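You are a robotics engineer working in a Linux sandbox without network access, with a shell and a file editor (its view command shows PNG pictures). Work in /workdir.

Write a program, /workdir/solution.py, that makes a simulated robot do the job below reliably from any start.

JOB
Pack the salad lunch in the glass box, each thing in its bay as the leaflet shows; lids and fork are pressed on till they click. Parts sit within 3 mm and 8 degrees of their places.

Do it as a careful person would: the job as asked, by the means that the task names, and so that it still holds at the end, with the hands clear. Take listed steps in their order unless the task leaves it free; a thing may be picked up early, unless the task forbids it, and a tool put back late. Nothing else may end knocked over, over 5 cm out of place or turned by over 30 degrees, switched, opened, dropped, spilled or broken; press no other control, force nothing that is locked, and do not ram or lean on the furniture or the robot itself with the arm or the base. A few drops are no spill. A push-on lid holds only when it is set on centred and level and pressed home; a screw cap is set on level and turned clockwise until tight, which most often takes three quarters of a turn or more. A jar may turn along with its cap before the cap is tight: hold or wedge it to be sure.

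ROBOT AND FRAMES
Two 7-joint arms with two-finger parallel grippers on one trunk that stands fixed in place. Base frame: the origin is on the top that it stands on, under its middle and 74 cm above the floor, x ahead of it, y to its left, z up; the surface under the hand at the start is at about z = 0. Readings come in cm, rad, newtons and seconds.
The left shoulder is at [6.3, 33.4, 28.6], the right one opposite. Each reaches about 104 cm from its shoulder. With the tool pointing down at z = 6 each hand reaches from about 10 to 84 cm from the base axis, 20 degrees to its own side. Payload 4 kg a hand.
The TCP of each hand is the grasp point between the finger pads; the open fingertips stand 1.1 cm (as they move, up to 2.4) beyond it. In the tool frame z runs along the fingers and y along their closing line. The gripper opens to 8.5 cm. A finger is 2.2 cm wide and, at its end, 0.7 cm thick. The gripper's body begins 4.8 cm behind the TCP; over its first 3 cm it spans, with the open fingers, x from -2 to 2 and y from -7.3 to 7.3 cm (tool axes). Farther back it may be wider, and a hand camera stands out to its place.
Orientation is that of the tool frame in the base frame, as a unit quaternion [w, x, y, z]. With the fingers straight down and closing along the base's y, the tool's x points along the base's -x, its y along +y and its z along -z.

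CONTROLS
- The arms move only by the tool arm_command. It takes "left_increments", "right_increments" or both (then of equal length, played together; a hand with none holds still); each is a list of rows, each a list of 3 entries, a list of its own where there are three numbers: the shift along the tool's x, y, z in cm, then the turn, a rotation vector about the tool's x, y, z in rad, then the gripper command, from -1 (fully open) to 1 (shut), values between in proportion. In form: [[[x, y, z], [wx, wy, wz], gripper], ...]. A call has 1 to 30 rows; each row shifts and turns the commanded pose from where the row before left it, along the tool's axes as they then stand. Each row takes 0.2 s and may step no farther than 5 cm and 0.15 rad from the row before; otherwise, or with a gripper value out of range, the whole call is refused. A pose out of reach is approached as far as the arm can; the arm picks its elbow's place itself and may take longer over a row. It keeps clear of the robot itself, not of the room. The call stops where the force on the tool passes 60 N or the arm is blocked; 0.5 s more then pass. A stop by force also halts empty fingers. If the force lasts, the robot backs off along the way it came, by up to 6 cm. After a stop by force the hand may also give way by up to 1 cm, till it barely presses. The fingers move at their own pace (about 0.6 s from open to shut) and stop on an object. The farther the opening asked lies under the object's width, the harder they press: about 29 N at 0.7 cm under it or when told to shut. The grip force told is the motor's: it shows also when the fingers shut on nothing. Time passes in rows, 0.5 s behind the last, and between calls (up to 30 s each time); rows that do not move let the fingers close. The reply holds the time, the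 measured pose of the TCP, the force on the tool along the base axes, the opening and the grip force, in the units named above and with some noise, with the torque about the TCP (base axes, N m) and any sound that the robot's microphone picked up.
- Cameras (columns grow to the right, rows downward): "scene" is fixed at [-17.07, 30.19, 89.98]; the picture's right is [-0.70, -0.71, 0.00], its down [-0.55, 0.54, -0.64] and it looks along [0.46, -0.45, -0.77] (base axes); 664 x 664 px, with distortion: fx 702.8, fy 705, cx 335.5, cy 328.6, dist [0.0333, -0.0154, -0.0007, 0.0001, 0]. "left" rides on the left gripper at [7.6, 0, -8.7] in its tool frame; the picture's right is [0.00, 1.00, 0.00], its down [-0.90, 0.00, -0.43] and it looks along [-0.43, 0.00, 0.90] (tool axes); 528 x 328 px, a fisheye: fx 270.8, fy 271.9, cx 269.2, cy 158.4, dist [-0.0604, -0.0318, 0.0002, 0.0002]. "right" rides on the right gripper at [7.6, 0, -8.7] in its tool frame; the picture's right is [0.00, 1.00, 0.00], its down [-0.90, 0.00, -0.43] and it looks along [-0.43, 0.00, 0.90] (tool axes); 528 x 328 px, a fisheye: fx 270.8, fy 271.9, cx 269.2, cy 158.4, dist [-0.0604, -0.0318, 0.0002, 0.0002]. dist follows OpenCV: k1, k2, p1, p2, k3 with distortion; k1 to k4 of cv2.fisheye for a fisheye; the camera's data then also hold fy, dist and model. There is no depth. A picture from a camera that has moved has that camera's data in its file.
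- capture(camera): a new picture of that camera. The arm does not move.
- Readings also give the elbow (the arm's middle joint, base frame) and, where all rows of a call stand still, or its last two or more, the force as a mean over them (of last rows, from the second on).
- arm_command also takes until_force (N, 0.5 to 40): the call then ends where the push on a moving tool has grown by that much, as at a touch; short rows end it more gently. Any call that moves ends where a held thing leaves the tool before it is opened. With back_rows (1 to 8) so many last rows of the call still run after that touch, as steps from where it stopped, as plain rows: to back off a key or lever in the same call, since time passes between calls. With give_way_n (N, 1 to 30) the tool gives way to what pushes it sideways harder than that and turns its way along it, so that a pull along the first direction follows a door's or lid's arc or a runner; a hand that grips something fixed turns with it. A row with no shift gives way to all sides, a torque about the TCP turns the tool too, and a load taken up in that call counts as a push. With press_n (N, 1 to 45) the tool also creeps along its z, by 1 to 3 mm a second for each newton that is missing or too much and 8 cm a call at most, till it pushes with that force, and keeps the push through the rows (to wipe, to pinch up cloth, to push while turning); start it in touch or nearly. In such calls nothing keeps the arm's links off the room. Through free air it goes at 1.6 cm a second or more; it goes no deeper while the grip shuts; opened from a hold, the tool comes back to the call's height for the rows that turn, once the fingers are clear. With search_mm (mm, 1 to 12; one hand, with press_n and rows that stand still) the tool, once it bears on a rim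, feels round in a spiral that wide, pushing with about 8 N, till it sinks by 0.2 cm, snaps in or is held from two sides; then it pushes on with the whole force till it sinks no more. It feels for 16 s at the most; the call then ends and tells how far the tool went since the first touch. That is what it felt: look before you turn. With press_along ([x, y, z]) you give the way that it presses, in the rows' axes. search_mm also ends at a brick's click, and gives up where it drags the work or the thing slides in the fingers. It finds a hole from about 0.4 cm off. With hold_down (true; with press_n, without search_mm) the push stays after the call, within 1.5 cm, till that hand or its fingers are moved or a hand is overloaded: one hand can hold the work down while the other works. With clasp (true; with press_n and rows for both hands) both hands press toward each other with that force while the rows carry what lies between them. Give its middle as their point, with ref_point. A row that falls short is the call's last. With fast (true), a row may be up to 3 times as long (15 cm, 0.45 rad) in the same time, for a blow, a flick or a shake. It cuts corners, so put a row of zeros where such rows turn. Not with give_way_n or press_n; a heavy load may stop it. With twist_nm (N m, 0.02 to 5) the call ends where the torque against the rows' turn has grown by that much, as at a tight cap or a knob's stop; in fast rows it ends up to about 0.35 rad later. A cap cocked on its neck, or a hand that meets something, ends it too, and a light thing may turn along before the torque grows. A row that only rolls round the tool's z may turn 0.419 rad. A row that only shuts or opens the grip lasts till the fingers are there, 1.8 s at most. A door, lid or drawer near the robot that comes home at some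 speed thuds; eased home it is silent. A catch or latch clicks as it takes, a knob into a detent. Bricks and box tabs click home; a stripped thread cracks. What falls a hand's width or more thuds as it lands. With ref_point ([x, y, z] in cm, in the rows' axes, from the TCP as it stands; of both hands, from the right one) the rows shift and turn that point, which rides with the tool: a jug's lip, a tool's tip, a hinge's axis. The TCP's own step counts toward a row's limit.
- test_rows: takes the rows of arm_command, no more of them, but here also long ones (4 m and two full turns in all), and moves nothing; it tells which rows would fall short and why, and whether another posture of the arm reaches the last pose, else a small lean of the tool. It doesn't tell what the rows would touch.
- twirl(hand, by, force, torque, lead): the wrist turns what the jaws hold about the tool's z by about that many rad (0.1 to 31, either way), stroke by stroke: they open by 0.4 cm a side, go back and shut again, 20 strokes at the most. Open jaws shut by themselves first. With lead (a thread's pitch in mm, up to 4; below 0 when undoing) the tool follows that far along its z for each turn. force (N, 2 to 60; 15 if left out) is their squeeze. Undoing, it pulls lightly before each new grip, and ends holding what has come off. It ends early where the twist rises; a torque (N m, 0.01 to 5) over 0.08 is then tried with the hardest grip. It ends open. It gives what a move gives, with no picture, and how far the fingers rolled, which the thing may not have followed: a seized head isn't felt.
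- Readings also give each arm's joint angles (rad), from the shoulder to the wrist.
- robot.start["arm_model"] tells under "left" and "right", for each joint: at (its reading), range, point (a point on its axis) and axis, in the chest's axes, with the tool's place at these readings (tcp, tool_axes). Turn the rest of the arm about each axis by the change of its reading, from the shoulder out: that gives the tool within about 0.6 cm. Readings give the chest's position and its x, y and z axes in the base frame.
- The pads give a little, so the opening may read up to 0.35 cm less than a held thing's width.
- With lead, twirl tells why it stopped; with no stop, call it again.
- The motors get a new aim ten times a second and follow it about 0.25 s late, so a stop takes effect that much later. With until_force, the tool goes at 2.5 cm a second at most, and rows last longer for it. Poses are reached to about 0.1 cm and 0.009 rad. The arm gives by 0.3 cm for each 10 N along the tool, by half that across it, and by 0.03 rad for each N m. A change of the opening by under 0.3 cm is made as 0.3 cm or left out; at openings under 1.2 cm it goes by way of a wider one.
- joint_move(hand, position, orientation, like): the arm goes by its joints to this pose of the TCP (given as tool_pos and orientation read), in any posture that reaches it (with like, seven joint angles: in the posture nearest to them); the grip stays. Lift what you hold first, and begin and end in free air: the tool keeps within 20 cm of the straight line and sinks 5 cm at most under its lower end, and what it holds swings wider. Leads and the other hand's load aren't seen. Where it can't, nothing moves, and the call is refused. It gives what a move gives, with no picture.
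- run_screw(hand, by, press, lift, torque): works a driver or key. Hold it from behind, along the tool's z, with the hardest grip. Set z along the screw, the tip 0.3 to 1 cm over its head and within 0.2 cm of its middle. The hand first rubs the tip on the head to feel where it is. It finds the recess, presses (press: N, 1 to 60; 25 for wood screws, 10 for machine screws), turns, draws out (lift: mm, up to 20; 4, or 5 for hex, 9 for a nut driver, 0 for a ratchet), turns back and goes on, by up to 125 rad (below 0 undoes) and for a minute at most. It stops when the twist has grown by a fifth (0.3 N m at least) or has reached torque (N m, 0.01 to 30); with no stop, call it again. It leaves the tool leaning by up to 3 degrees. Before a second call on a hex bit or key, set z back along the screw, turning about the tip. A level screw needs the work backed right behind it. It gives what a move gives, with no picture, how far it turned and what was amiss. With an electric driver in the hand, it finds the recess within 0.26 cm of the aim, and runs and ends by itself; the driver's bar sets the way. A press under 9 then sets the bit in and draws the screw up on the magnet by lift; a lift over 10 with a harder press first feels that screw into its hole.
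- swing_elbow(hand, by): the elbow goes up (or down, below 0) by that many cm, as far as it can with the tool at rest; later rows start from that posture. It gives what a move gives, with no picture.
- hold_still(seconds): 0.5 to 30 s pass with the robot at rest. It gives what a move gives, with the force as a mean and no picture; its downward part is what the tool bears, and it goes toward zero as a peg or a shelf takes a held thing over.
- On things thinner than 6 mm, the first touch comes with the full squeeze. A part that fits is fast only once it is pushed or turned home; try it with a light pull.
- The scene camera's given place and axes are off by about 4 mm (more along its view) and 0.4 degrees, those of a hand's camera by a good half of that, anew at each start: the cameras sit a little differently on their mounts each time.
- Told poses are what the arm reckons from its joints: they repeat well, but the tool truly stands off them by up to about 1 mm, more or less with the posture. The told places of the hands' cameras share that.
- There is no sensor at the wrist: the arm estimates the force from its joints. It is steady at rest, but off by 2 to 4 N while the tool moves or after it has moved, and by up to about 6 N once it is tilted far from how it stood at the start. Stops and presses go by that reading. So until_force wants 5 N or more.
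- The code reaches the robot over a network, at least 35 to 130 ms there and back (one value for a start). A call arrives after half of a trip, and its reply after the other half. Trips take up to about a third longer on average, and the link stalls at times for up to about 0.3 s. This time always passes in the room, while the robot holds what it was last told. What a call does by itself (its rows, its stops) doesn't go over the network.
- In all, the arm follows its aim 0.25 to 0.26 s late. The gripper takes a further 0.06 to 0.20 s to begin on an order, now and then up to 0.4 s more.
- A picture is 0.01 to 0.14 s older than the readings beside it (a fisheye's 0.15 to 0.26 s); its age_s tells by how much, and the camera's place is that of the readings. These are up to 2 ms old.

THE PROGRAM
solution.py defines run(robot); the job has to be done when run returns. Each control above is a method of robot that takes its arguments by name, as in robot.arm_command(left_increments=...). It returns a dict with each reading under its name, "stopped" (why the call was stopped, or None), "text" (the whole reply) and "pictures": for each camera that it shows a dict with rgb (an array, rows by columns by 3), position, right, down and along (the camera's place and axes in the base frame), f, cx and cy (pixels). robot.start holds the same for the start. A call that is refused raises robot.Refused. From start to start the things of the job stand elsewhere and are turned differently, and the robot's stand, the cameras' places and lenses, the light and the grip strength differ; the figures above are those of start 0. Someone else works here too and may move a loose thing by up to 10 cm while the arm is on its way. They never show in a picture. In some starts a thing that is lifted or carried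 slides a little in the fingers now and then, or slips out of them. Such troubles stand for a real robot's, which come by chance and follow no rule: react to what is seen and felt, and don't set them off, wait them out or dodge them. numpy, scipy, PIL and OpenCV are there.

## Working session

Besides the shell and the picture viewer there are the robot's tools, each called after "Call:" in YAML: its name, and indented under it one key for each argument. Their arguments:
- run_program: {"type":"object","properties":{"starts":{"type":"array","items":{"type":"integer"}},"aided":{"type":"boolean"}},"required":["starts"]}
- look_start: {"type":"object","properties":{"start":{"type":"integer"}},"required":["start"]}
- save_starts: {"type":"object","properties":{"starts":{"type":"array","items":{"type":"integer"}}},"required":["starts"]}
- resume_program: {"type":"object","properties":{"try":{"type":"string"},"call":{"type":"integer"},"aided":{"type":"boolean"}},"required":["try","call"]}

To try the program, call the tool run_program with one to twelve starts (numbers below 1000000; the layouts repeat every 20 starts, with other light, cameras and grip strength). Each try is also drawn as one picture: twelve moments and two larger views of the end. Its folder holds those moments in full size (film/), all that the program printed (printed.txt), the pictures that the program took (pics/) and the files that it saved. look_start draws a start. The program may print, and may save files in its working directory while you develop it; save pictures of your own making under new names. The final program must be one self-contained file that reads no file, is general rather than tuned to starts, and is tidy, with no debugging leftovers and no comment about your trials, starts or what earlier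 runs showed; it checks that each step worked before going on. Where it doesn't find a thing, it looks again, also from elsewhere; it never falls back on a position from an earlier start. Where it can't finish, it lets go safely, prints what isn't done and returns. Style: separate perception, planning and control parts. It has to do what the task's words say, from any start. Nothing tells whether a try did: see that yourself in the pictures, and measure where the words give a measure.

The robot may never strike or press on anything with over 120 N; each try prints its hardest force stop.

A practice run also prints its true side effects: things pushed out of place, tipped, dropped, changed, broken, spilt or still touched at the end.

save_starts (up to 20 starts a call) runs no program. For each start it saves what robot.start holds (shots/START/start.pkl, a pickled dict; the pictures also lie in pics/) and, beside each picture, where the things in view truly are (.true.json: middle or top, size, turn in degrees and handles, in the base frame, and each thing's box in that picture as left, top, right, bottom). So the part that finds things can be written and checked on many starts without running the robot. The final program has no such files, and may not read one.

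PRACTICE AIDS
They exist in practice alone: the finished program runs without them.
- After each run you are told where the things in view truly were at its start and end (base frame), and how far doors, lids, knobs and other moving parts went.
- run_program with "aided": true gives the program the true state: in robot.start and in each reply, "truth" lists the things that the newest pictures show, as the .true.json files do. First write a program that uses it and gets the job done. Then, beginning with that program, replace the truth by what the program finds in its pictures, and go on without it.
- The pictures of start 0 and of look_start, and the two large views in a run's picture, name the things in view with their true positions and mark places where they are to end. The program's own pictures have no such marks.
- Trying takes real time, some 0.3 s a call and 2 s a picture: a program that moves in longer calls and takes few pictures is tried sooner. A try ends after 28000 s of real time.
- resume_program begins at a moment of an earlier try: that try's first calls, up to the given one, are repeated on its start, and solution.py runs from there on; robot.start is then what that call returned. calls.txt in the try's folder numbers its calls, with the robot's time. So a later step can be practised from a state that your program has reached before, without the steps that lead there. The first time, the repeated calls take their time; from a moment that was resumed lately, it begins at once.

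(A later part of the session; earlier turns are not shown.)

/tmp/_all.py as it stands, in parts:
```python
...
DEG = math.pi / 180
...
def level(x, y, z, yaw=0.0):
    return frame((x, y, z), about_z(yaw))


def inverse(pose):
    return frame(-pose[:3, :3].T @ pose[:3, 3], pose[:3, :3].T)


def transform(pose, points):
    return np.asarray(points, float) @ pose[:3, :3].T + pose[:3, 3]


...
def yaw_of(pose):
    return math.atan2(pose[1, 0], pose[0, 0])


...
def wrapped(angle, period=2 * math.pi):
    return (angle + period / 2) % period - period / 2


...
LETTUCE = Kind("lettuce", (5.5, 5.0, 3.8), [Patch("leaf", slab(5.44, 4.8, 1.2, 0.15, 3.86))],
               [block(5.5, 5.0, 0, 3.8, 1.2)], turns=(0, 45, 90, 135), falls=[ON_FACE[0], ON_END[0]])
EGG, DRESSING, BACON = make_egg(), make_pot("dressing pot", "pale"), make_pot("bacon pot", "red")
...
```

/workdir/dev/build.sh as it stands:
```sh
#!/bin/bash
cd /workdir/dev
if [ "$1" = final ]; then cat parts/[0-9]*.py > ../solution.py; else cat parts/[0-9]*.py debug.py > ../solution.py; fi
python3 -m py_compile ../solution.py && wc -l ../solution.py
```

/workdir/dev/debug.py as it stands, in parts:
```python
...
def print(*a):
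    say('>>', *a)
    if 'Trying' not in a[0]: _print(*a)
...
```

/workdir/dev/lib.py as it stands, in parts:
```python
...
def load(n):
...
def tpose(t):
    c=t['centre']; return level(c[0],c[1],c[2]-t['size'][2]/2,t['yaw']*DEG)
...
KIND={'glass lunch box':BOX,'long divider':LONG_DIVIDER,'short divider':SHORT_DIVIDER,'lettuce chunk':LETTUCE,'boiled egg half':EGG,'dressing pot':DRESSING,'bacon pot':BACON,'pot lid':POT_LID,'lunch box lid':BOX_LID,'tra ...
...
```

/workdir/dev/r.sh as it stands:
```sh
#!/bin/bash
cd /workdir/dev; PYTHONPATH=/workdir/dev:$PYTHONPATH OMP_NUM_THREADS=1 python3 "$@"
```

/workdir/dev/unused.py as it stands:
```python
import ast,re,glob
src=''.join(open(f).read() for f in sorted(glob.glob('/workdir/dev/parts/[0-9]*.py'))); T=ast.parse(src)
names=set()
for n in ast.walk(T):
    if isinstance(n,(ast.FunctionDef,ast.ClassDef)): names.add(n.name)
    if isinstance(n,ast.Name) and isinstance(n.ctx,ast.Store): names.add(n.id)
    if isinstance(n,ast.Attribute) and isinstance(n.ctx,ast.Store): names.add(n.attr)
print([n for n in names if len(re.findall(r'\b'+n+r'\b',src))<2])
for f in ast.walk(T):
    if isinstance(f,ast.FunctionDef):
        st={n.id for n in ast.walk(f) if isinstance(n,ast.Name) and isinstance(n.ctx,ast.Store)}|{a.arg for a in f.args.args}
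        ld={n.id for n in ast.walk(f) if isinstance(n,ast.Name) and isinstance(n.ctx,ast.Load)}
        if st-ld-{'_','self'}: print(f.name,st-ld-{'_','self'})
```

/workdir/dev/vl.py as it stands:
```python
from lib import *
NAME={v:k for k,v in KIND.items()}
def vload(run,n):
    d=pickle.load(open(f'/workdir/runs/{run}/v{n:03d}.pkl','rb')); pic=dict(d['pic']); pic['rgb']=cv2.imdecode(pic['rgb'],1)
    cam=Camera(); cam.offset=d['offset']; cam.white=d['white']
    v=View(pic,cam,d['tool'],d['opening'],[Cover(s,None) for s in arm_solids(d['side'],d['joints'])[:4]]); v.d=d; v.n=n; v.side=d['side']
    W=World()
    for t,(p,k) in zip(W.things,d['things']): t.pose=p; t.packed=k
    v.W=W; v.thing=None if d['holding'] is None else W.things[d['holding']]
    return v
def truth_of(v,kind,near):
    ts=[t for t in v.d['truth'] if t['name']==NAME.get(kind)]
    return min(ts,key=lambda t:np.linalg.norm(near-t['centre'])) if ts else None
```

```bash
cd /workdir/runs; ls 045_start102; cat 045_start102/printed.txt | head -40; grep -n -i "pot\|bacon\|dress" 045_start102/log.txt | cut -c1-220 | head -80
```

```text
calls.txt
film
film.png
log.txt
pics
printed.txt
solution.py
v001.pkl
v002.pkl
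v003.pkl
v004.pkl
v005.pkl
v006.pkl
v007.pkl
v008.pkl
v009.pkl
v010.pkl
v011.pkl
v012.pkl
v013.pkl
v014.pkl
v015.pkl
v016.pkl
v017.pkl
v018.pkl
v019.pkl
v020.pkl
v021.pkl
v022.pkl
v023.pkl
v024.pkl
v025.pkl
v026.pkl
v027.pkl
v028.pkl
v029.pkl
v030.pkl
v031.pkl
v032.pkl
v033.pkl
v034.pkl
v035.pkl
v036.pkl
v037.pkl
v038.pkl
v039.pkl
v040.pkl
v041.pkl
v042.pkl
v043.pkl
v044.pkl
v045.pkl
v046.pkl
v047.pkl
v048.pkl
v049.pkl
v050.pkl
v051.pkl
v052.pkl
v053.pkl
v054.pkl
v055.pkl
v056.pkl
v057.pkl
v058.pkl
v059.pkl
v060.pkl
v061.pkl
v062.pkl
v063.pkl
v064.pkl
v065.pkl
v066.pkl
v067.pkl
v068.pkl
v069.pkl
v070.pkl
v071.pkl
v072.pkl
v073.pkl
v074.pkl
v075.pkl
v076.pkl
v077.pkl
v078.pkl
v079.pkl
v080.pkl
v081.pkl
v082.pkl
v083.pkl
v084.pkl
v085.pkl
v086.pkl
The lunch is packed.
37:#244 measure dressing pot True [47, 48] (0.8, 195) [37.07 -3.6   2.9 ] err [ 0.07  0.1  -0.  ] y0 t0/0
38:#244 plan dressing pot right  w4.3 final cost 0.5+0.0+0.2 lean 0/0 open 6.3/5.0 2.9s
43:#271 measure dressing pot True [51, 52] (0.79, 194) [32.1   5.84  2.4 ] err [0.   0.14 0.  ] y0 t0/0
44:#278 measure bacon pot True [53, 54] (0.72, 195) [26.93 -9.09  2.9 ] err [ 0.03  0.11 -0.  ] y-0 t0/0
45:#278 plan bacon pot right  w4.3 final cost 0.5+0.1+0.2 lean 0/0 open 6.3/5.0 3.5s
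50:#305 measure bacon pot True [57, 58] (0.76, 194) [25.64  5.9   2.4 ] err [0.04 0.1  0.  ] y-0 t0/0
51:#312 measure pot lid True [59, 60] (0.77, 112) [ 28.93 -18.8    1.75] err [ 0.03  0.1  -0.05] y0 t0/0
52:#312 plan pot lid right  w4.9 final cost 0.0+0.4+0.8 lean 0/0 open 6.9/5.6 4.3s
57:#339 measure pot lid True [63, 64] (0.68, 53) [32.13  5.91  3.85] err [-0.07  0.11 -0.15] y0 t0/0
61:#354 measure pot lid True [65, 66] (0.71, 52) [32.14  5.95  3.85] err [-0.06  0.05 -0.05] y0 t0/0
62:#364 measure pot lid True [67, 68] (0.69, 108) [  8.48 -16.34   0.55] err [ 0.08 -0.04 -0.05] y-0 t0/0
63:#364 plan pot lid left  w4.9 final cost 0.4+0.0+0.8 lean 8/8 open 6.9/5.6 4.1s
68:#392 measure pot lid True [71, 72] (0.72, 61) [25.76  5.87  3.85] err [ 0.06 -0.03 -0.15] y-0 t0/0
72:#406 measure pot lid True [73, 74] (0.74, 55) [25.74  5.82  3.85] err [ 0.04 -0.08 -0.05] y-0 t0/0
```

```bash
cd /workdir/dev; cat parts/25_world.py parts/22_fit.py; cat fin.py; cat debug.py
```

```text
class Thing:
    """A thing on the table, with its pose as last seen (None while it is not found)."""

    def __init__(self, kind):
        self.kind, self.pose, self.origin = kind, None, None
        self.handled = self.dropped = self.packed = self.clicked = False
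        self.presses, self.misses, self.mistakes = 0, 0, []

    @property
    def middle(self):
        return transform(self.pose, self.kind.middle)

    def outside(self, x, y):
        """How far a point of the table lies outside of the thing's outline."""
        return (abs(transform(inverse(self.pose), (x, y, 0))[:2]) - self.kind.size[:2] / 2).max()

    def solids(self):
        return [solid.placed(self.pose) for solid in self.kind.solids]

    def covers(self):
        if self.kind is BOX:
            return [Cover(block(2.4, 10.4, 0, 0.15, x=x).placed(self.pose), "green") for x in (-7.6, 7.6)]
        return [] if self.kind in BOARDS else [Cover(solid, self.kind.material) for solid in self.solids()]


class World:
    """What is known about the things on the table. They are listed in the order of their search."""

    def __init__(self):
        kinds = [LEAFLET, BOX_LID, BOX, *BOARDS[::-1], LONG_DIVIDER, SHORT_DIVIDER, SHORT_DIVIDER,
                 POT_LID, POT_LID, LETTUCE, FORK, BACON, EGG, DRESSING]
        self.things = [Thing(kind) for kind in kinds]
        self.box, self.rails, self.lettuce_top = self.one(BOX), [], []

    def one(self, kind):
        return next(thing for thing in self.things if thing.kind is kind)

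    def known(self, *without):
        return [thing for thing in self.things if thing.pose is not None and thing not in without]

    def boards(self):
        return [thing for thing in self.known() if thing.kind in BOARDS]

    def in_box(self, thing):
        return self.box.outside(*thing.middle[:2]) < 0

    def covers(self, without=None):
        robot = MAST + [block(13, 13, 0, 36, 6, *SHOULDERS[side][:2]) for side in SIDES]
        return ([Cover(solid, None) for solid in robot]
                + [cover for thing in self.known(without) for cover in thing.covers()])

    def solids(self, *without):
        """All that stands up from the table and the boards."""
        return [solid for thing in self.known(*without) if thing.kind not in BOARDS
                for solid in thing.solids()] + self.rails

    def floors(self):
        """The table and the boards; these are taken a little larger than they are."""
        return TABLE + [block(*(board.kind.size[:2] + 0.5), 0, BOARD_TOP, 1.2).placed(board.pose)
                        for board in self.boards()]

    def floor_at(self, x, y):
        return BOARD_TOP if any(board.outside(x, y) < 0 for board in self.boards()) else 0.0

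    def supports(self, kind, x, y):
        """The heights on which a thing at this place may rest."""
        if kind in FIXTURES:
            return [0.0]
        if self.box.pose is not None and self.box.outside(x, y) < 0:
            return HEIGHTS_IN_BOX[kind]
        boards = [board.outside(x, y) for board in self.boards()]
        nearest, margin = min(boards) if len(boards) == len(BOARDS) else 0.0, kind.size[0] / 2 + 1
        return [0.0] * int(nearest > -margin) + [BOARD_TOP] * int(nearest < margin)

    def put(self, thing, pose):
        """Note a thing's pose. The box keeps the ends that it was given, and takes its contents along."""
        if thing is self.box and thing.pose is not None:
            if pose[:3, 0] @ thing.pose[:3, 0] < 0:
                pose = pose @ level(0, 0, 0, math.pi)
            for packed in (other for other in self.known() if other.packed):
                packed.pose = pose @ inverse(thing.pose) @ packed.pose
        thing.pose = pose

    def search(self, thing, views, count=5):
        """Find a thing anywhere in the views, but not where it was mistaken before.

        One that has been dropped may lie on top of others.
        """
        kind, covers, best, best_merit = thing.kind, self.covers(thing), None, 0.0
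        if thing is self.box:
            covers = [cover for other in self.known(thing) if not other.packed for cover in other.covers()]
        if kind in BOARDS:
            covers += [Cover(other.solids()[0], "board") for other in self.boards() if other is not thing]
        places = candidates(kind, views, covers, count + len(thing.mistakes))
        if thing.dropped:
            alike = [cover for cover in covers if cover.material in (None, kind.material)]
            places = candidates(kind, views, alike, 3, lying=kind in DIVIDERS) + places
            places += candidates(kind, views, covers, 8, lying=True) if kind is EGG else []
        for x, y, yaw in places:
            if any(math.dist((x, y), mistake[:2]) < 2 for mistake in thing.mistakes):
                continue
            found = settle(kind, x, y, yaw, self.supports(kind, x, y), views, covers)
            found = end_to_end(kind, found, best_views(views, transform(found.pose, kind.middle), 4), covers)
            merit = found.score * min(share_in_sight(kind, found.pose, views, covers) + 0.15, 1)
            if found.score > GOOD_FIT and merit > best_merit:
                best, best_merit = found, merit
            if best_merit > 0.65:
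                break
        if best:
            self.put(thing, best.pose)
        return best is not None

    def measure(self, thing, views):
        """Measure a thing near its last place. Every view has to agree with the result.

        A thing that the hand has just set down or pressed home is most likely as it was left, all the
        more so where other green things hide much of its outline.
        """
        kind, covers, (x, y, _) = thing.kind, self.covers(thing), thing.middle
        found = settle(kind, x, y, yaw_of(thing.pose), self.supports(kind, x, y), views, covers)
        found, enough = end_to_end(kind, found, views, covers), GOOD_FIT
        if thing.handled or thing.clicked:
            as_left = refit(kind, thing.pose, views, covers, RESTING, (5, 3, 2, 2))
            trust = 1.0 if thing.clicked else 0.25 if kind.material == "green" else 0.1
            if as_left.score > max(found.score - trust, FAIR_FIT):
                found, enough = as_left, FAIR_FIT
        checks = [fit(kind, found.pose, [view], covers, STILL, (2,)) for view in views]
        if found.score < enough or any(each.count > WELL_SEEN and each.score < enough / 2 for each in checks):
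            return False
        self.put(thing, right_way_round(kind, found.pose, views, self.lettuce_top))
        if kind is LETTUCE and not self.lettuce_top and thing.pose[2, 2] > 0.8:
            self.lettuce_top = leaf_patterns(thing.pose, views)
        return True

    def follow(self, thing, views):
        """Correct a thing's pose a little if the views show it well. False if it has gone.

        The dividers that sit in the box show where it is when its strips are covered. All places
        depend on the box, so it is only corrected by views from above.
        """
        least = 0.68 if thing is self.box else 0.0
        views = [view for view in best_views(views, thing.middle, 3)
                 if math.dist(view.eye, thing.middle) < 38 and unit(view.eye - thing.middle)[2] > least]
        if not views:
            return True
        covers = covers_near(self.covers(thing), thing.kind, thing.pose, views)
        riders = [Rider(other.kind, inverse(thing.pose) @ other.pose, self.covers(other)) for other in self.known()
                  if thing is self.box and other.packed and other.kind in DIVIDERS]
        found = refit(thing.kind, thing.pose, views, covers, STILL * (2, 2, 1, 1, 1, 2), (5, 3, 2), riders)
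        if found.count >= WELL_SEEN and found.score < GOOD_FIT:
            farther = refit(thing.kind, thing.pose, views, covers, RESTING, (12, 9, 6, 4, 3, 2), riders)
            found = farther if farther.score > found.score + 0.1 else found
        if found.count >= WELL_SEEN and found.score > GOOD_FIT:
            self.put(thing, found.pose)
        return found.count < WELL_SEEN or found.score > (POOR_FIT / 2 if thing is self.box else POOR_FIT)


# =============================================================================================
# Perception: fitting a thing's outline to the edges in pictures
# =============================================================================================

PROFILE_STEP = 0.5
Edges = namedtuple("Edges", "points slopes offsets strengths")
Fit = namedtuple("Fit", "pose score count")
Cover = namedtuple("Cover", "solid material")
Rider = namedtuple("Rider", "kind place covers")


def outline(patch, pose, view):
    """Points round a patch as a view sees it, each with its pixel and the outward direction there."""
    camera, corners = view.pose, transform(pose, patch.corners)
    local = (corners - camera[:3, 3]) @ camera[:3, :3]
    turned_away = patch.facing and patch.facing * unit(camera[:3, 3] - corners[0]) @ pose[:3, 2] < 0.2
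    if turned_away or local[:, 2].min() < 1:
        return None
    order = cv2.convexHull((local[:, :2] / local[:, 2:]).astype(np.float32), returnPoints=False)[:, 0]
    ring = corners[np.append(order, order[0])]
    lengths = np.linalg.norm(np.diff(view.project(ring), axis=0), axis=1)
    shares = np.r_[0, np.cumsum(lengths ** 0.8)]
    count = int(np.clip(lengths.sum() / 3.5, 16, 100))
    at = np.interp((np.arange(count) + 0.5) / count * shares[-1], shares, np.arange(len(ring)))
    index = at.astype(int)
    along = ring[index + 1] - ring[index]
    points = ring[index] + (at - index)[:, None] * along
    pixels, *moved = view.project(points + 0.01 * np.vstack([np.zeros(3), np.eye(3)])[:, None])
    jacobian = (np.stack(moved, -1) - pixels[..., None]) / 0.01
    tangents = unit(np.einsum("nij,nj->ni", jacobian, unit(along)))
    normals = np.c_[tangents[:, 1], -tangents[:, 0]]
    return points, pixels, normals, np.einsum("ni,nij->nj", normals, jacobian)


def find_edges(patch, pose, view, covers, reach):
    """For the points in sight on a patch's outline, the best edge within so many pixels."""
    found = outline(patch, pose, view)
    if found is None:
        return None
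    visible, eye = view.shows(found[0]), view.eye
    for cover in covers + view.covers:
        visible &= ~cover.solid.hides(eye, found[0], behind=cover.material == patch.material)
    if not visible.any():
        return None
    points, pixels, normals, slopes = (values[visible] for values in found)
    steps = np.arange(-reach - 2, reach + 2.1, PROFILE_STEP)
    profiles = view.sample(view.layer(patch.material), pixels[:, None] + steps[:, None] * normals[:, None])
    change = np.linalg.norm(profiles[:, 5:-3, :3] - profiles[:, 3:-5, :3], axis=-1)
    contrast = change / (profiles[:, :, 0].mean(1, keepdims=True) + 10)
    inside, outside = profiles[:, :-8, 3], profiles[:, 8:, 3]
    if patch.material in ("pale", "glass"):
        gate = inside
    else:
        gate = ramp(np.maximum(inside, profiles[:, 2:-6, 3]) - outside, 0.08, 0.4)
    steps, rows = steps[4:-4], np.arange(len(points))
    peaks = (change[:, 1:-1] >= change[:, :-2]) & (change[:, 1:-1] >= change[:, 2:])
    strength = (ramp(contrast, 0.012, 0.05) * gate)[:, 1:-1] * peaks
    merit = strength * np.sqrt(contrast[:, 1:-1]) * np.exp(-0.7 * (steps[1:-1] / reach) ** 2)
    best = merit.argmax(1)
    before, peak, after = (change[rows, best + k] for k in range(3))
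    fine = np.clip(0.5 * (before - after) / (before - 2 * peak + after - 1e-9), -1, 1)
    return Edges(points, slopes, steps[best + 1] + fine * PROFILE_STEP, strength[rows, best])


def edges_of(kind, pose, view, covers, reach):
    found = [find_edges(patch, pose, view, covers, reach) for patch in kind.patches_at(pose)]
    return [edges for edges in found if edges is not None]


def sensitivity(edges, pivot):
    """How many pixels each edge point moves for a small shift and turn in the pivot's axes."""
    turning = np.cross(edges.points - pivot[:3, 3], edges.slopes)
    return np.hstack([edges.slopes @ pivot[:3, :3], turning @ pivot[:3, :3]])


def robust_step(matrix, offsets, strengths, so_far, spread, reach):
    """The step that best meets the edges, ignoring stray ones, while the sum keeps near the spread."""
    prior, step = np.diag((0.6 / np.asarray(spread)) ** 2), np.zeros(len(so_far))
    for scale in np.array([4.0, 2.0, 1.0, 1.0]) * max(0.5, reach / 5):
        weighted = matrix.T * (strengths / (1 + ((matrix @ step - offsets) / scale) ** 2))
        step = np.linalg.solve(weighted @ matrix + prior, weighted @ offsets - prior @ so_far)
    return step


def covers_near(covers, kind, pose, views):
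    """The covers that lie near a line of sight to a thing."""
    middle, radius = transform(pose, kind.middle), np.linalg.norm(kind.size) / 2 + 4
    sight = np.vstack([middle + np.arange(-9, 40, 3)[:, None] * unit(view.eye - middle) for view in views])
    return [cover for cover in covers if cover.solid.distance(sight).min() < radius]


def fit(kind, pose, views, covers, spread, reaches=(7, 5, 3, 2, 2), riders=()):
    """Move a thing, and the riders that are fast to it, onto their edges.

    The spread tells how far it may go and turn, along its length, across it and upward.
    """
    pivot = frame(transform(pose, kind.middle), about_z(yaw_of(pose)))
    relative, total = inverse(pivot) @ pose, np.zeros(6)
    parts = [Rider(kind, np.eye(4), covers), *riders]
    for reach in reaches:
        found = [edges for view in views for part in parts
                 for edges in edges_of(part.kind, pose @ part.place, view, part.covers, reach)]
        if not found:
            return Fit(pose, 0.0, 0)
        edges = Edges(*map(np.concatenate, zip(*found)))
        matrix = sensitivity(edges, frame(transform(pivot, total[:3]), pivot[:3, :3]))
        step = robust_step(matrix, edges.offsets, edges.strengths, total, spread, reach)
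        total += step
        pose = nudged(pivot, total) @ relative
    met = edges.strengths * np.exp(-((matrix @ step - edges.offsets) / 1.1) ** 2)
    return Fit(pose, float(met.sum() / (len(met) + 12)), len(met))


def calibrate(camera, box_pose, views, covers):
    """Find how a camera sits on its mount from views all round the box. Returns the box's fit."""
    pivot, total = box_pose, np.zeros(12)
    spread = np.r_[2, 2, 1e-3, 1e-4, 1e-4, 0.1, [0.25] * 3, [0.004] * 3]
    for reach in (9, 7, 5, 3, 2, 2):
        box_pose, camera.offset = nudged(pivot, total[:6]), total[6:].copy()
        found = [(edges, view) for view in views for edges in edges_of(BOX, box_pose, view, covers, reach)]
        matrix = np.vstack([np.hstack([sensitivity(edges, box_pose), -sensitivity(edges, view.pose)])
                            for edges, view in found])
        edges = Edges(*map(np.concatenate, zip(*(edges for edges, _ in found))))
        total += robust_step(matrix, edges.offsets, edges.strengths, total, spread, reach)
    camera.offset = total[6:].copy()
    return fit(BOX, nudged(pivot, total[:6]), views, covers, spread[:6], (2,))
from vl import *
import re
for run in sorted(glob.glob('/workdir/runs/'+sys.argv[1]+'_*')):
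    last={}; box=None
    for f in sorted(glob.glob(run+'/v*.pkl')):
        T=pickle.load(open(f,'rb'))['truth']; b=[t for t in T if t['name']=='glass lunch box']
        if not b: continue
        B=tpose(b[0])
        if B[1,0]>0: B=B@level(0,0,0,math.pi)
        if box is not None and B[:3,0]@box[:3,0]<0: B=B@level(0,0,0,math.pi)
        box=B
        for t in T:
            k=KIND.get(t['name'])
            if k in (None,BOX): continue
            p=transform(inverse(B),t['centre'])
            if abs(p[0])<9 and abs(p[1])<6 and p[2]<8.4: last[(k.name,np.sign(p[0]) if k in(SHORT_DIVIDER,POT_LID) else 0,np.sign(p[1]) if k is POT_LID else 0)]=(p,t['yaw']*DEG-yaw_of(B),t['tilt'])
    out=[]
    for (n,_,_),(p,y,tl) in last.items():
        ref={'long divider':(0,0),'short divider':(4.87,0),'box lid':(0,0),'fork':(0,0)}.get(n,(4.83,3.18))
        d=abs(p[:2])-ref; out.append(f"{n.split()[0][:3]}{n.split()[-1][0]} {np.linalg.norm(d):.2f}"+('*' if np.linalg.norm(d)>.22 else '')+(f' t{tl}' if tl>2 else ''))
    print(run.split('_')[-1],' '.join(out))


# ---- development hooks (never part of the final program) ----
import pickle, time, traceback, sys, zlib
np.set_printoptions(precision=2, suppress=True, linewidth=200)
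DBG = dict(truth=[], n=0, job=None, t=0.0)
TNAME = {BOX: 'glass lunch box', LONG_DIVIDER: 'long divider', SHORT_DIVIDER: 'short divider', LETTUCE: 'lettuce chunk', EGG: 'boiled egg half',
         DRESSING: 'dressing pot', BACON: 'bacon pot', POT_LID: 'pot lid', BOX_LID: 'lunch box lid', FORK: 'travel fork'}
LOG = open('log.txt', 'w'); _print = print
def say(*a): _print(f"#{DBG['calls']}", *a, flush=True, file=LOG)
def print(*a):
    say('>>', *a)
    if 'Trying' not in a[0]: _print(*a)
def vs_truth(kind, pose):
    ts = [t for t in DBG['truth'] if t['name'] == TNAME.get(kind)]
    if not ts or pose is None: return ''
    mid = transform(pose, kind.middle); t = min(ts, key=lambda t: np.linalg.norm(mid - t['centre']))
    dy = wrapped(yaw_of(pose) - t['yaw'] * DEG, 2 * math.pi if kind in (FORK, EGG, LETTUCE) else math.pi) / DEG * (kind.period > 0)
    return f"err {mid - t['centre']} y{dy:.0f} t{tilt_of(pose) / DEG:.0f}/{t['tilt']}"
class Spy:
    def __init__(s, robot): s.r = robot; s.start = robot.start; s.Refused = robot.Refused; DBG['calls'] = 0
    def __getattr__(s, name):
        def f(**kw):
            DBG['calls'] += 1
            rep = getattr(s.r, name)(**kw)
            DBG['t'] = rep.get('time', DBG['t'])
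            if name == 'capture': DBG['truth'] = rep.get('truth') or []; DBG['pic'] = rep['pictures'][kw['camera']]
            for l in rep['text'].split('\n'):
                if l.startswith('heard') or (l.startswith('stopped') and 'as much as was asked' not in l) or 'out of reach' in l: say('  !', name, l[:130])
            return rep
        return f
def hook(owner, name, after):
    old = owner[name] if isinstance(owner, dict) else getattr(owner, name)
    def new(*a, **k):
        t0 = time.process_time(); r = old(*a, **k); DBG['dt'] = time.process_time() - t0
        after(r, *a, **k); return r
    if isinstance(owner, dict): owner[name] = new
    else: setattr(owner, name, new)
def _look(view, hand):
    DBG['n'] += 1; view.n = DBG['n']; w = DBG['job'].world
    pic = dict(DBG['pic']); pic['rgb'] = cv2.imencode('.png', pic['rgb'])[1]
    pickle.dump(dict(pic=pic, side=hand.side, tool=view.tool, opening=view.opening, joints=hand.joints, truth=DBG['truth'], offset=hand.camera.offset, white=hand.camera.white,
                     things=[(t.pose, t.packed) for t in w.things], held=hand.held if hand.thing else None, holding=w.things.index(hand.thing) if hand.thing else None,
                     caller=[f.name for f in traceback.extract_stack()[-5:-2]]), open(f"v{view.n:03d}.pkl", 'wb'))
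hook(Hand, 'look', _look)
ids = lambda views: [v.n for v in views]
hook(World, 'search', lambda r, w, t, views, *a: (not r or DBG.get('ready') or (DBG['truth'] and 0)) and say('search', t.kind.name, r, ids(views)[-3:], t.middle if r else '', vs_truth(t.kind, t.pose)))
hook(Job, 'get_ready', lambda r, j: (DBG.update(ready=1), say('ready', [h.camera.offset.round(3) for h in j.hands.values()])))
hook(globals(), 'settle', lambda r, *a: DBG.update(score=(round(r.score, 2), r.count)))
hook(globals(), 'refit', lambda r, *a, **k: DBG.update(fit=(round(r.score, 2), r.count), fitpose=r.pose))
hook(World, 'measure', lambda r, w, t, views: say('measure', t.kind.name, r, ids(views), DBG['score'], t.middle, vs_truth(t.kind, t.pose)))
def _follow(r, w, t, views):
    if not r or (t.kind in (BOX, BOX_LID) and len(views) == 1 and DBG['job'].active.thing): say('  follow', t.kind.name, r, ids(views), DBG['fit'], vs_truth(t.kind, t.pose))
hook(World, 'follow', _follow)
def _move(m, p, goals, costs):
    if m is None: say('plan', p.kind.name, None, f"{DBG['dt']:.1f}s")
    elif max(costs.values()) > .3: say('plan', p.kind.name, m.side, 'HANDOVER' * bool(m.meeting), f'w{m.grasp.width:.1f}', 'final' if any(m.goal is g for g in goals) else f'stage {m.goal[:3,3]} t{tilt_of(m.goal)/DEG:.0f}', f"cost {m.grasp.cost:.1f}+{m.pick.cost:.1f}+{m.drop.cost:.1f} lean {math.acos(-m.pick.tool[2,2])/DEG:.0f}/{math.acos(min(1,-m.drop.tool[2,2]))/DEG:.0f} open {m.pick.opening:.1f}/{m.drop.opening:.1f} {DBG['dt']:.1f}s")
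hook(Planner, 'next_move', _move)
hook(Hand, 'close_on', lambda r, h, w, g: 0 and 1 or say('  grip', r, h.opening, h.squeeze, 'last look', DBG['n'], DBG['fit'], vs_truth(DBG['thing'].kind, DBG['thing'].pose)))
hook(Hand, 'slide', lambda r, h, t, *a: r or say('    touch', h.pose[:3, 3] - t[:3, 3], f'z {h.pose[2,3]:.2f}'))
hook(Hand, 'press_down', lambda r, h, f, t: say('  press', r, h.pose[:3, 3]))
_pick = Job.pick
def pick(job, hand, thing, move):
    DBG['thing'] = thing; return _pick(job, hand, thing, move)
Job.pick = pick
_let = Job.let_go
def let_go(job, hand, opening):
    t = hand.thing; say('  let go', 'off', transform(hand.pose @ hand.held, t.kind.middle) - t.middle, hand.opening, hand.squeeze); return _let(job, hand, opening)
Job.let_go = let_go
_lower = Job.lower
def lower(job, hand, goal, site, final):
    held = hand.held; r = _lower(job, hand, goal, site, final)
    if not r: say('  lower blocked at', (hand.pose @ held)[:3, 3] - goal[:3, 3])
    return r
Job.lower = lower
def run(robot):
    job = DBG['job'] = Job(Spy(robot))
    try: job.run()
    except Exception: traceback.print_exc(file=sys.stdout); traceback.print_exc(file=LOG)
    say('pictures', DBG['n'], 'cpu', round(time.process_time()))
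hook(Planner, 'best_push', lambda r, p: say('PUSH', r and (r.side, r.shift, r.site.tool[:3, 3], r.site.tool[:3, 2]), f"{DBG['dt']:.1f}s"))
hook(Job, 'drag', lambda r, j, t: say('DRAG', t.kind.name, r))
```

```bash
cd /workdir/dev; cat > fin2.py <<'EOF'
from vl import *
import re
rows={}
for pre in sys.argv[1:]:
  for run in sorted(glob.glob('/workdir/runs/'+pre+'_*')):
    last={}; box=None
    for f in sorted(glob.glob(run+'/v*.pkl')):
        T=pickle.load(open(f,'rb'))['truth']; b=[t for t in T if t['name']=='glass lunch box']
        if not b: continue
        B=tpose(b[0])
        if B[1,0]>0: B=B@level(0,0,0,math.pi)
        if box is not None and B[:3,0]@box[:3,0]<0: B=B@level(0,0,0,math.pi)
        box=B
        for t in T:
            k=KIND.get(t['name'])
            if k not in (DRESSING,BACON,EGG,LETTUCE): continue
            p=transform(inverse(B),t['centre'])
            if abs(p[0])<9 and abs(p[1])<6 and p[2]<8.4: last[k.name]=(p,t['yaw']*DEG-yaw_of(B),t['tilt'],B)
    for n,(p,y,tl,B) in last.items():
        d=p[:2]-np.sign(p[:2])*(4.83,3.18)
        rows.setdefault(n,[]).append((*d,*(B[:2,:2]@d),wrapped(y,math.pi)/DEG,tl,int(run.split('start')[-1])))
for n,r in rows.items():
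    r=np.array(r); d=np.linalg.norm(r[:,:2],axis=1); ok=d<1
    print(n,len(r),'mean box',r[ok,:2].mean(0).round(3),'sd',r[ok,:2].std(0).round(3),'mean base',r[ok,2:4].mean(0).round(3),'max',np.sort(d)[-6:].round(2),r[np.argsort(d)[-6:],6], 'yaw',r[:,4].min().round(),r[:,4].max().round())
EOF
./r.sh fin2.py 041 042 045; ls ../runs | cut -c1-3 | uniq -c | tail -15; python3 - <<'EOF'
import pickle
T=pickle.load(open('/workdir/runs/045_start102/v070.pkl','rb'))['truth']
for t in T: print(t)
EOF
```

```text
lettuce 35 mean box [-0.008 -0.004] sd [0.073 0.082] mean base [0.01 0.01] max [0.16 0.17 0.17 0.18 0.21 0.21] [117. 107. 105. 113.  81.  87.] yaw -2.0 0.0
egg 35 mean box [-0.002 -0.014] sd [0.078 0.09 ] mean base [ 0.007 -0.023] max [0.15 0.17 0.19 0.21 0.22 0.22] [ 80.  87. 105. 108.  79.  77.] yaw -2.0 2.0
dressing pot 35 mean box [-0.022  0.04 ] sd [0.089 0.086] mean base [ 0.035 -0.031] max [0.18 0.21 0.22 0.22 0.22 0.26] [ 82. 103. 107.  76.  91. 102.] yaw -90.0 88.0
bacon pot 35 mean box [-0.017 -0.011] sd [0.077 0.107] mean base [0.005 0.016] max [0.19 0.21 0.22 0.23 0.23 0.25] [109. 101.  98. 100. 102.  76.] yaw -85.0 86.0
      8 031
      6 032
      4 033
     10 034
     10 035
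     12 036
      8 037
      1 038
      8 039
      8 040
     12 041
     12 042
      1 043
      6 044
     12 045
{'name': 'glass lunch box', 'centre': [28.9, 10.5, 3.2], 'size': [20.0, 13.4, 6.3], 'yaw': -90.0, 'tilt': 0, 'foot_top_z': [0.0, 6.3]}
{'name': 'long divider', 'centre': [28.9, 10.5, 3.1], 'size': [12.3, 1.1, 4.8], 'yaw': 0.0, 'tilt': 0, 'foot_top_z': [0.7, 5.5]}
{'name': 'short divider', 'centre': [28.9, 5.6, 3.1], 'size': [9.2, 0.3, 4.8], 'yaw': -90.0, 'tilt': 0, 'foot_top_z': [0.7, 5.5]}
{'name': 'short divider', 'centre': [28.9, 15.4, 3.1], 'size': [9.2, 0.3, 4.8], 'yaw': -90.0, 'tilt': 0, 'foot_top_z': [0.7, 5.5]}
{'name': 'lettuce chunk', 'centre': [32.1, 15.3, 2.6], 'size': [5.5, 5.0, 3.8], 'yaw': -90.0, 'tilt': 0, 'foot_top_z': [0.7, 4.5]}
{'name': 'boiled egg half', 'centre': [25.7, 15.4, 1.8], 'size': [5.5, 4.3, 2.2], 'yaw': -89.0, 'tilt': 0, 'foot_top_z': [0.7, 2.9]}
{'name': 'dressing pot', 'centre': [32.2, 5.9, 2.4], 'size': [4.3, 4.3, 3.4], 'yaw': 109.0, 'tilt': 0, 'foot_top_z': [0.7, 4.1]}
{'name': 'bacon pot', 'centre': [25.6, 5.8, 2.4], 'size': [4.3, 4.3, 3.4], 'yaw': -120.0, 'tilt': 0, 'foot_top_z': [0.7, 4.1]}
{'name': 'pot lid', 'centre': [25.6, 5.9, 7.9], 'size': [5.0, 5.0, 1.1], 'yaw': -170.0, 'tilt': 0, 'foot_top_z': [7.3, 8.5]}
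{'name': 'pot lid', 'centre': [32.2, 5.9, 3.9], 'size': [5.0, 5.0, 1.1], 'yaw': 124.0, 'tilt': 0, 'foot_top_z': [3.3, 4.4]}
{'name': 'lunch box lid', 'centre': [42.9, -26.1, 2.4], 'size': [20.4, 13.8, 2.7], 'yaw': 92.0, 'tilt': 5, 'foot_top_z': [0.1, 4.7]}
{'name': 'travel fork', 'centre': [23.8, 43.0, 1.7], 'size': [16.0, 2.2, 0.9], 'yaw': -86.0, 'tilt': 0, 'foot_top_z': [1.2, 2.1]}
{'name': 'prep board', 'centre': [32.9, -18.0, 0.6], 'size': [30.0, 25.0, 1.2], 'yaw': -93.0, 'tilt': 0, 'foot_top_z': [0.0, 1.2]}
{'name': 'lunch leaflet', 'centre': [59.0, 13.9, 13.3], 'size': [42.0, 19.3, 26.5], 'yaw': -93.0, 'tilt': 0, 'foot_top_z': [0.0, 26.5]}
{'name': 'prep board', 'centre': [32.4, 38.5, 1.1], 'size': [28.0, 23.0, 2.2], 'yaw': -88.0, 'tilt': 0, 'foot_top_z': [0.0, 2.2]}
```

```bash
cd /workdir/dev; awk 'length>120' parts/*.py | head; python3 unused.py; ./build.sh final; grep -n -i "truth\|pickle\|open(" ../solution.py | head; cp ../solution.py /tmp/solution_046.py
```

```text
[]
2301 ../solution.py
```

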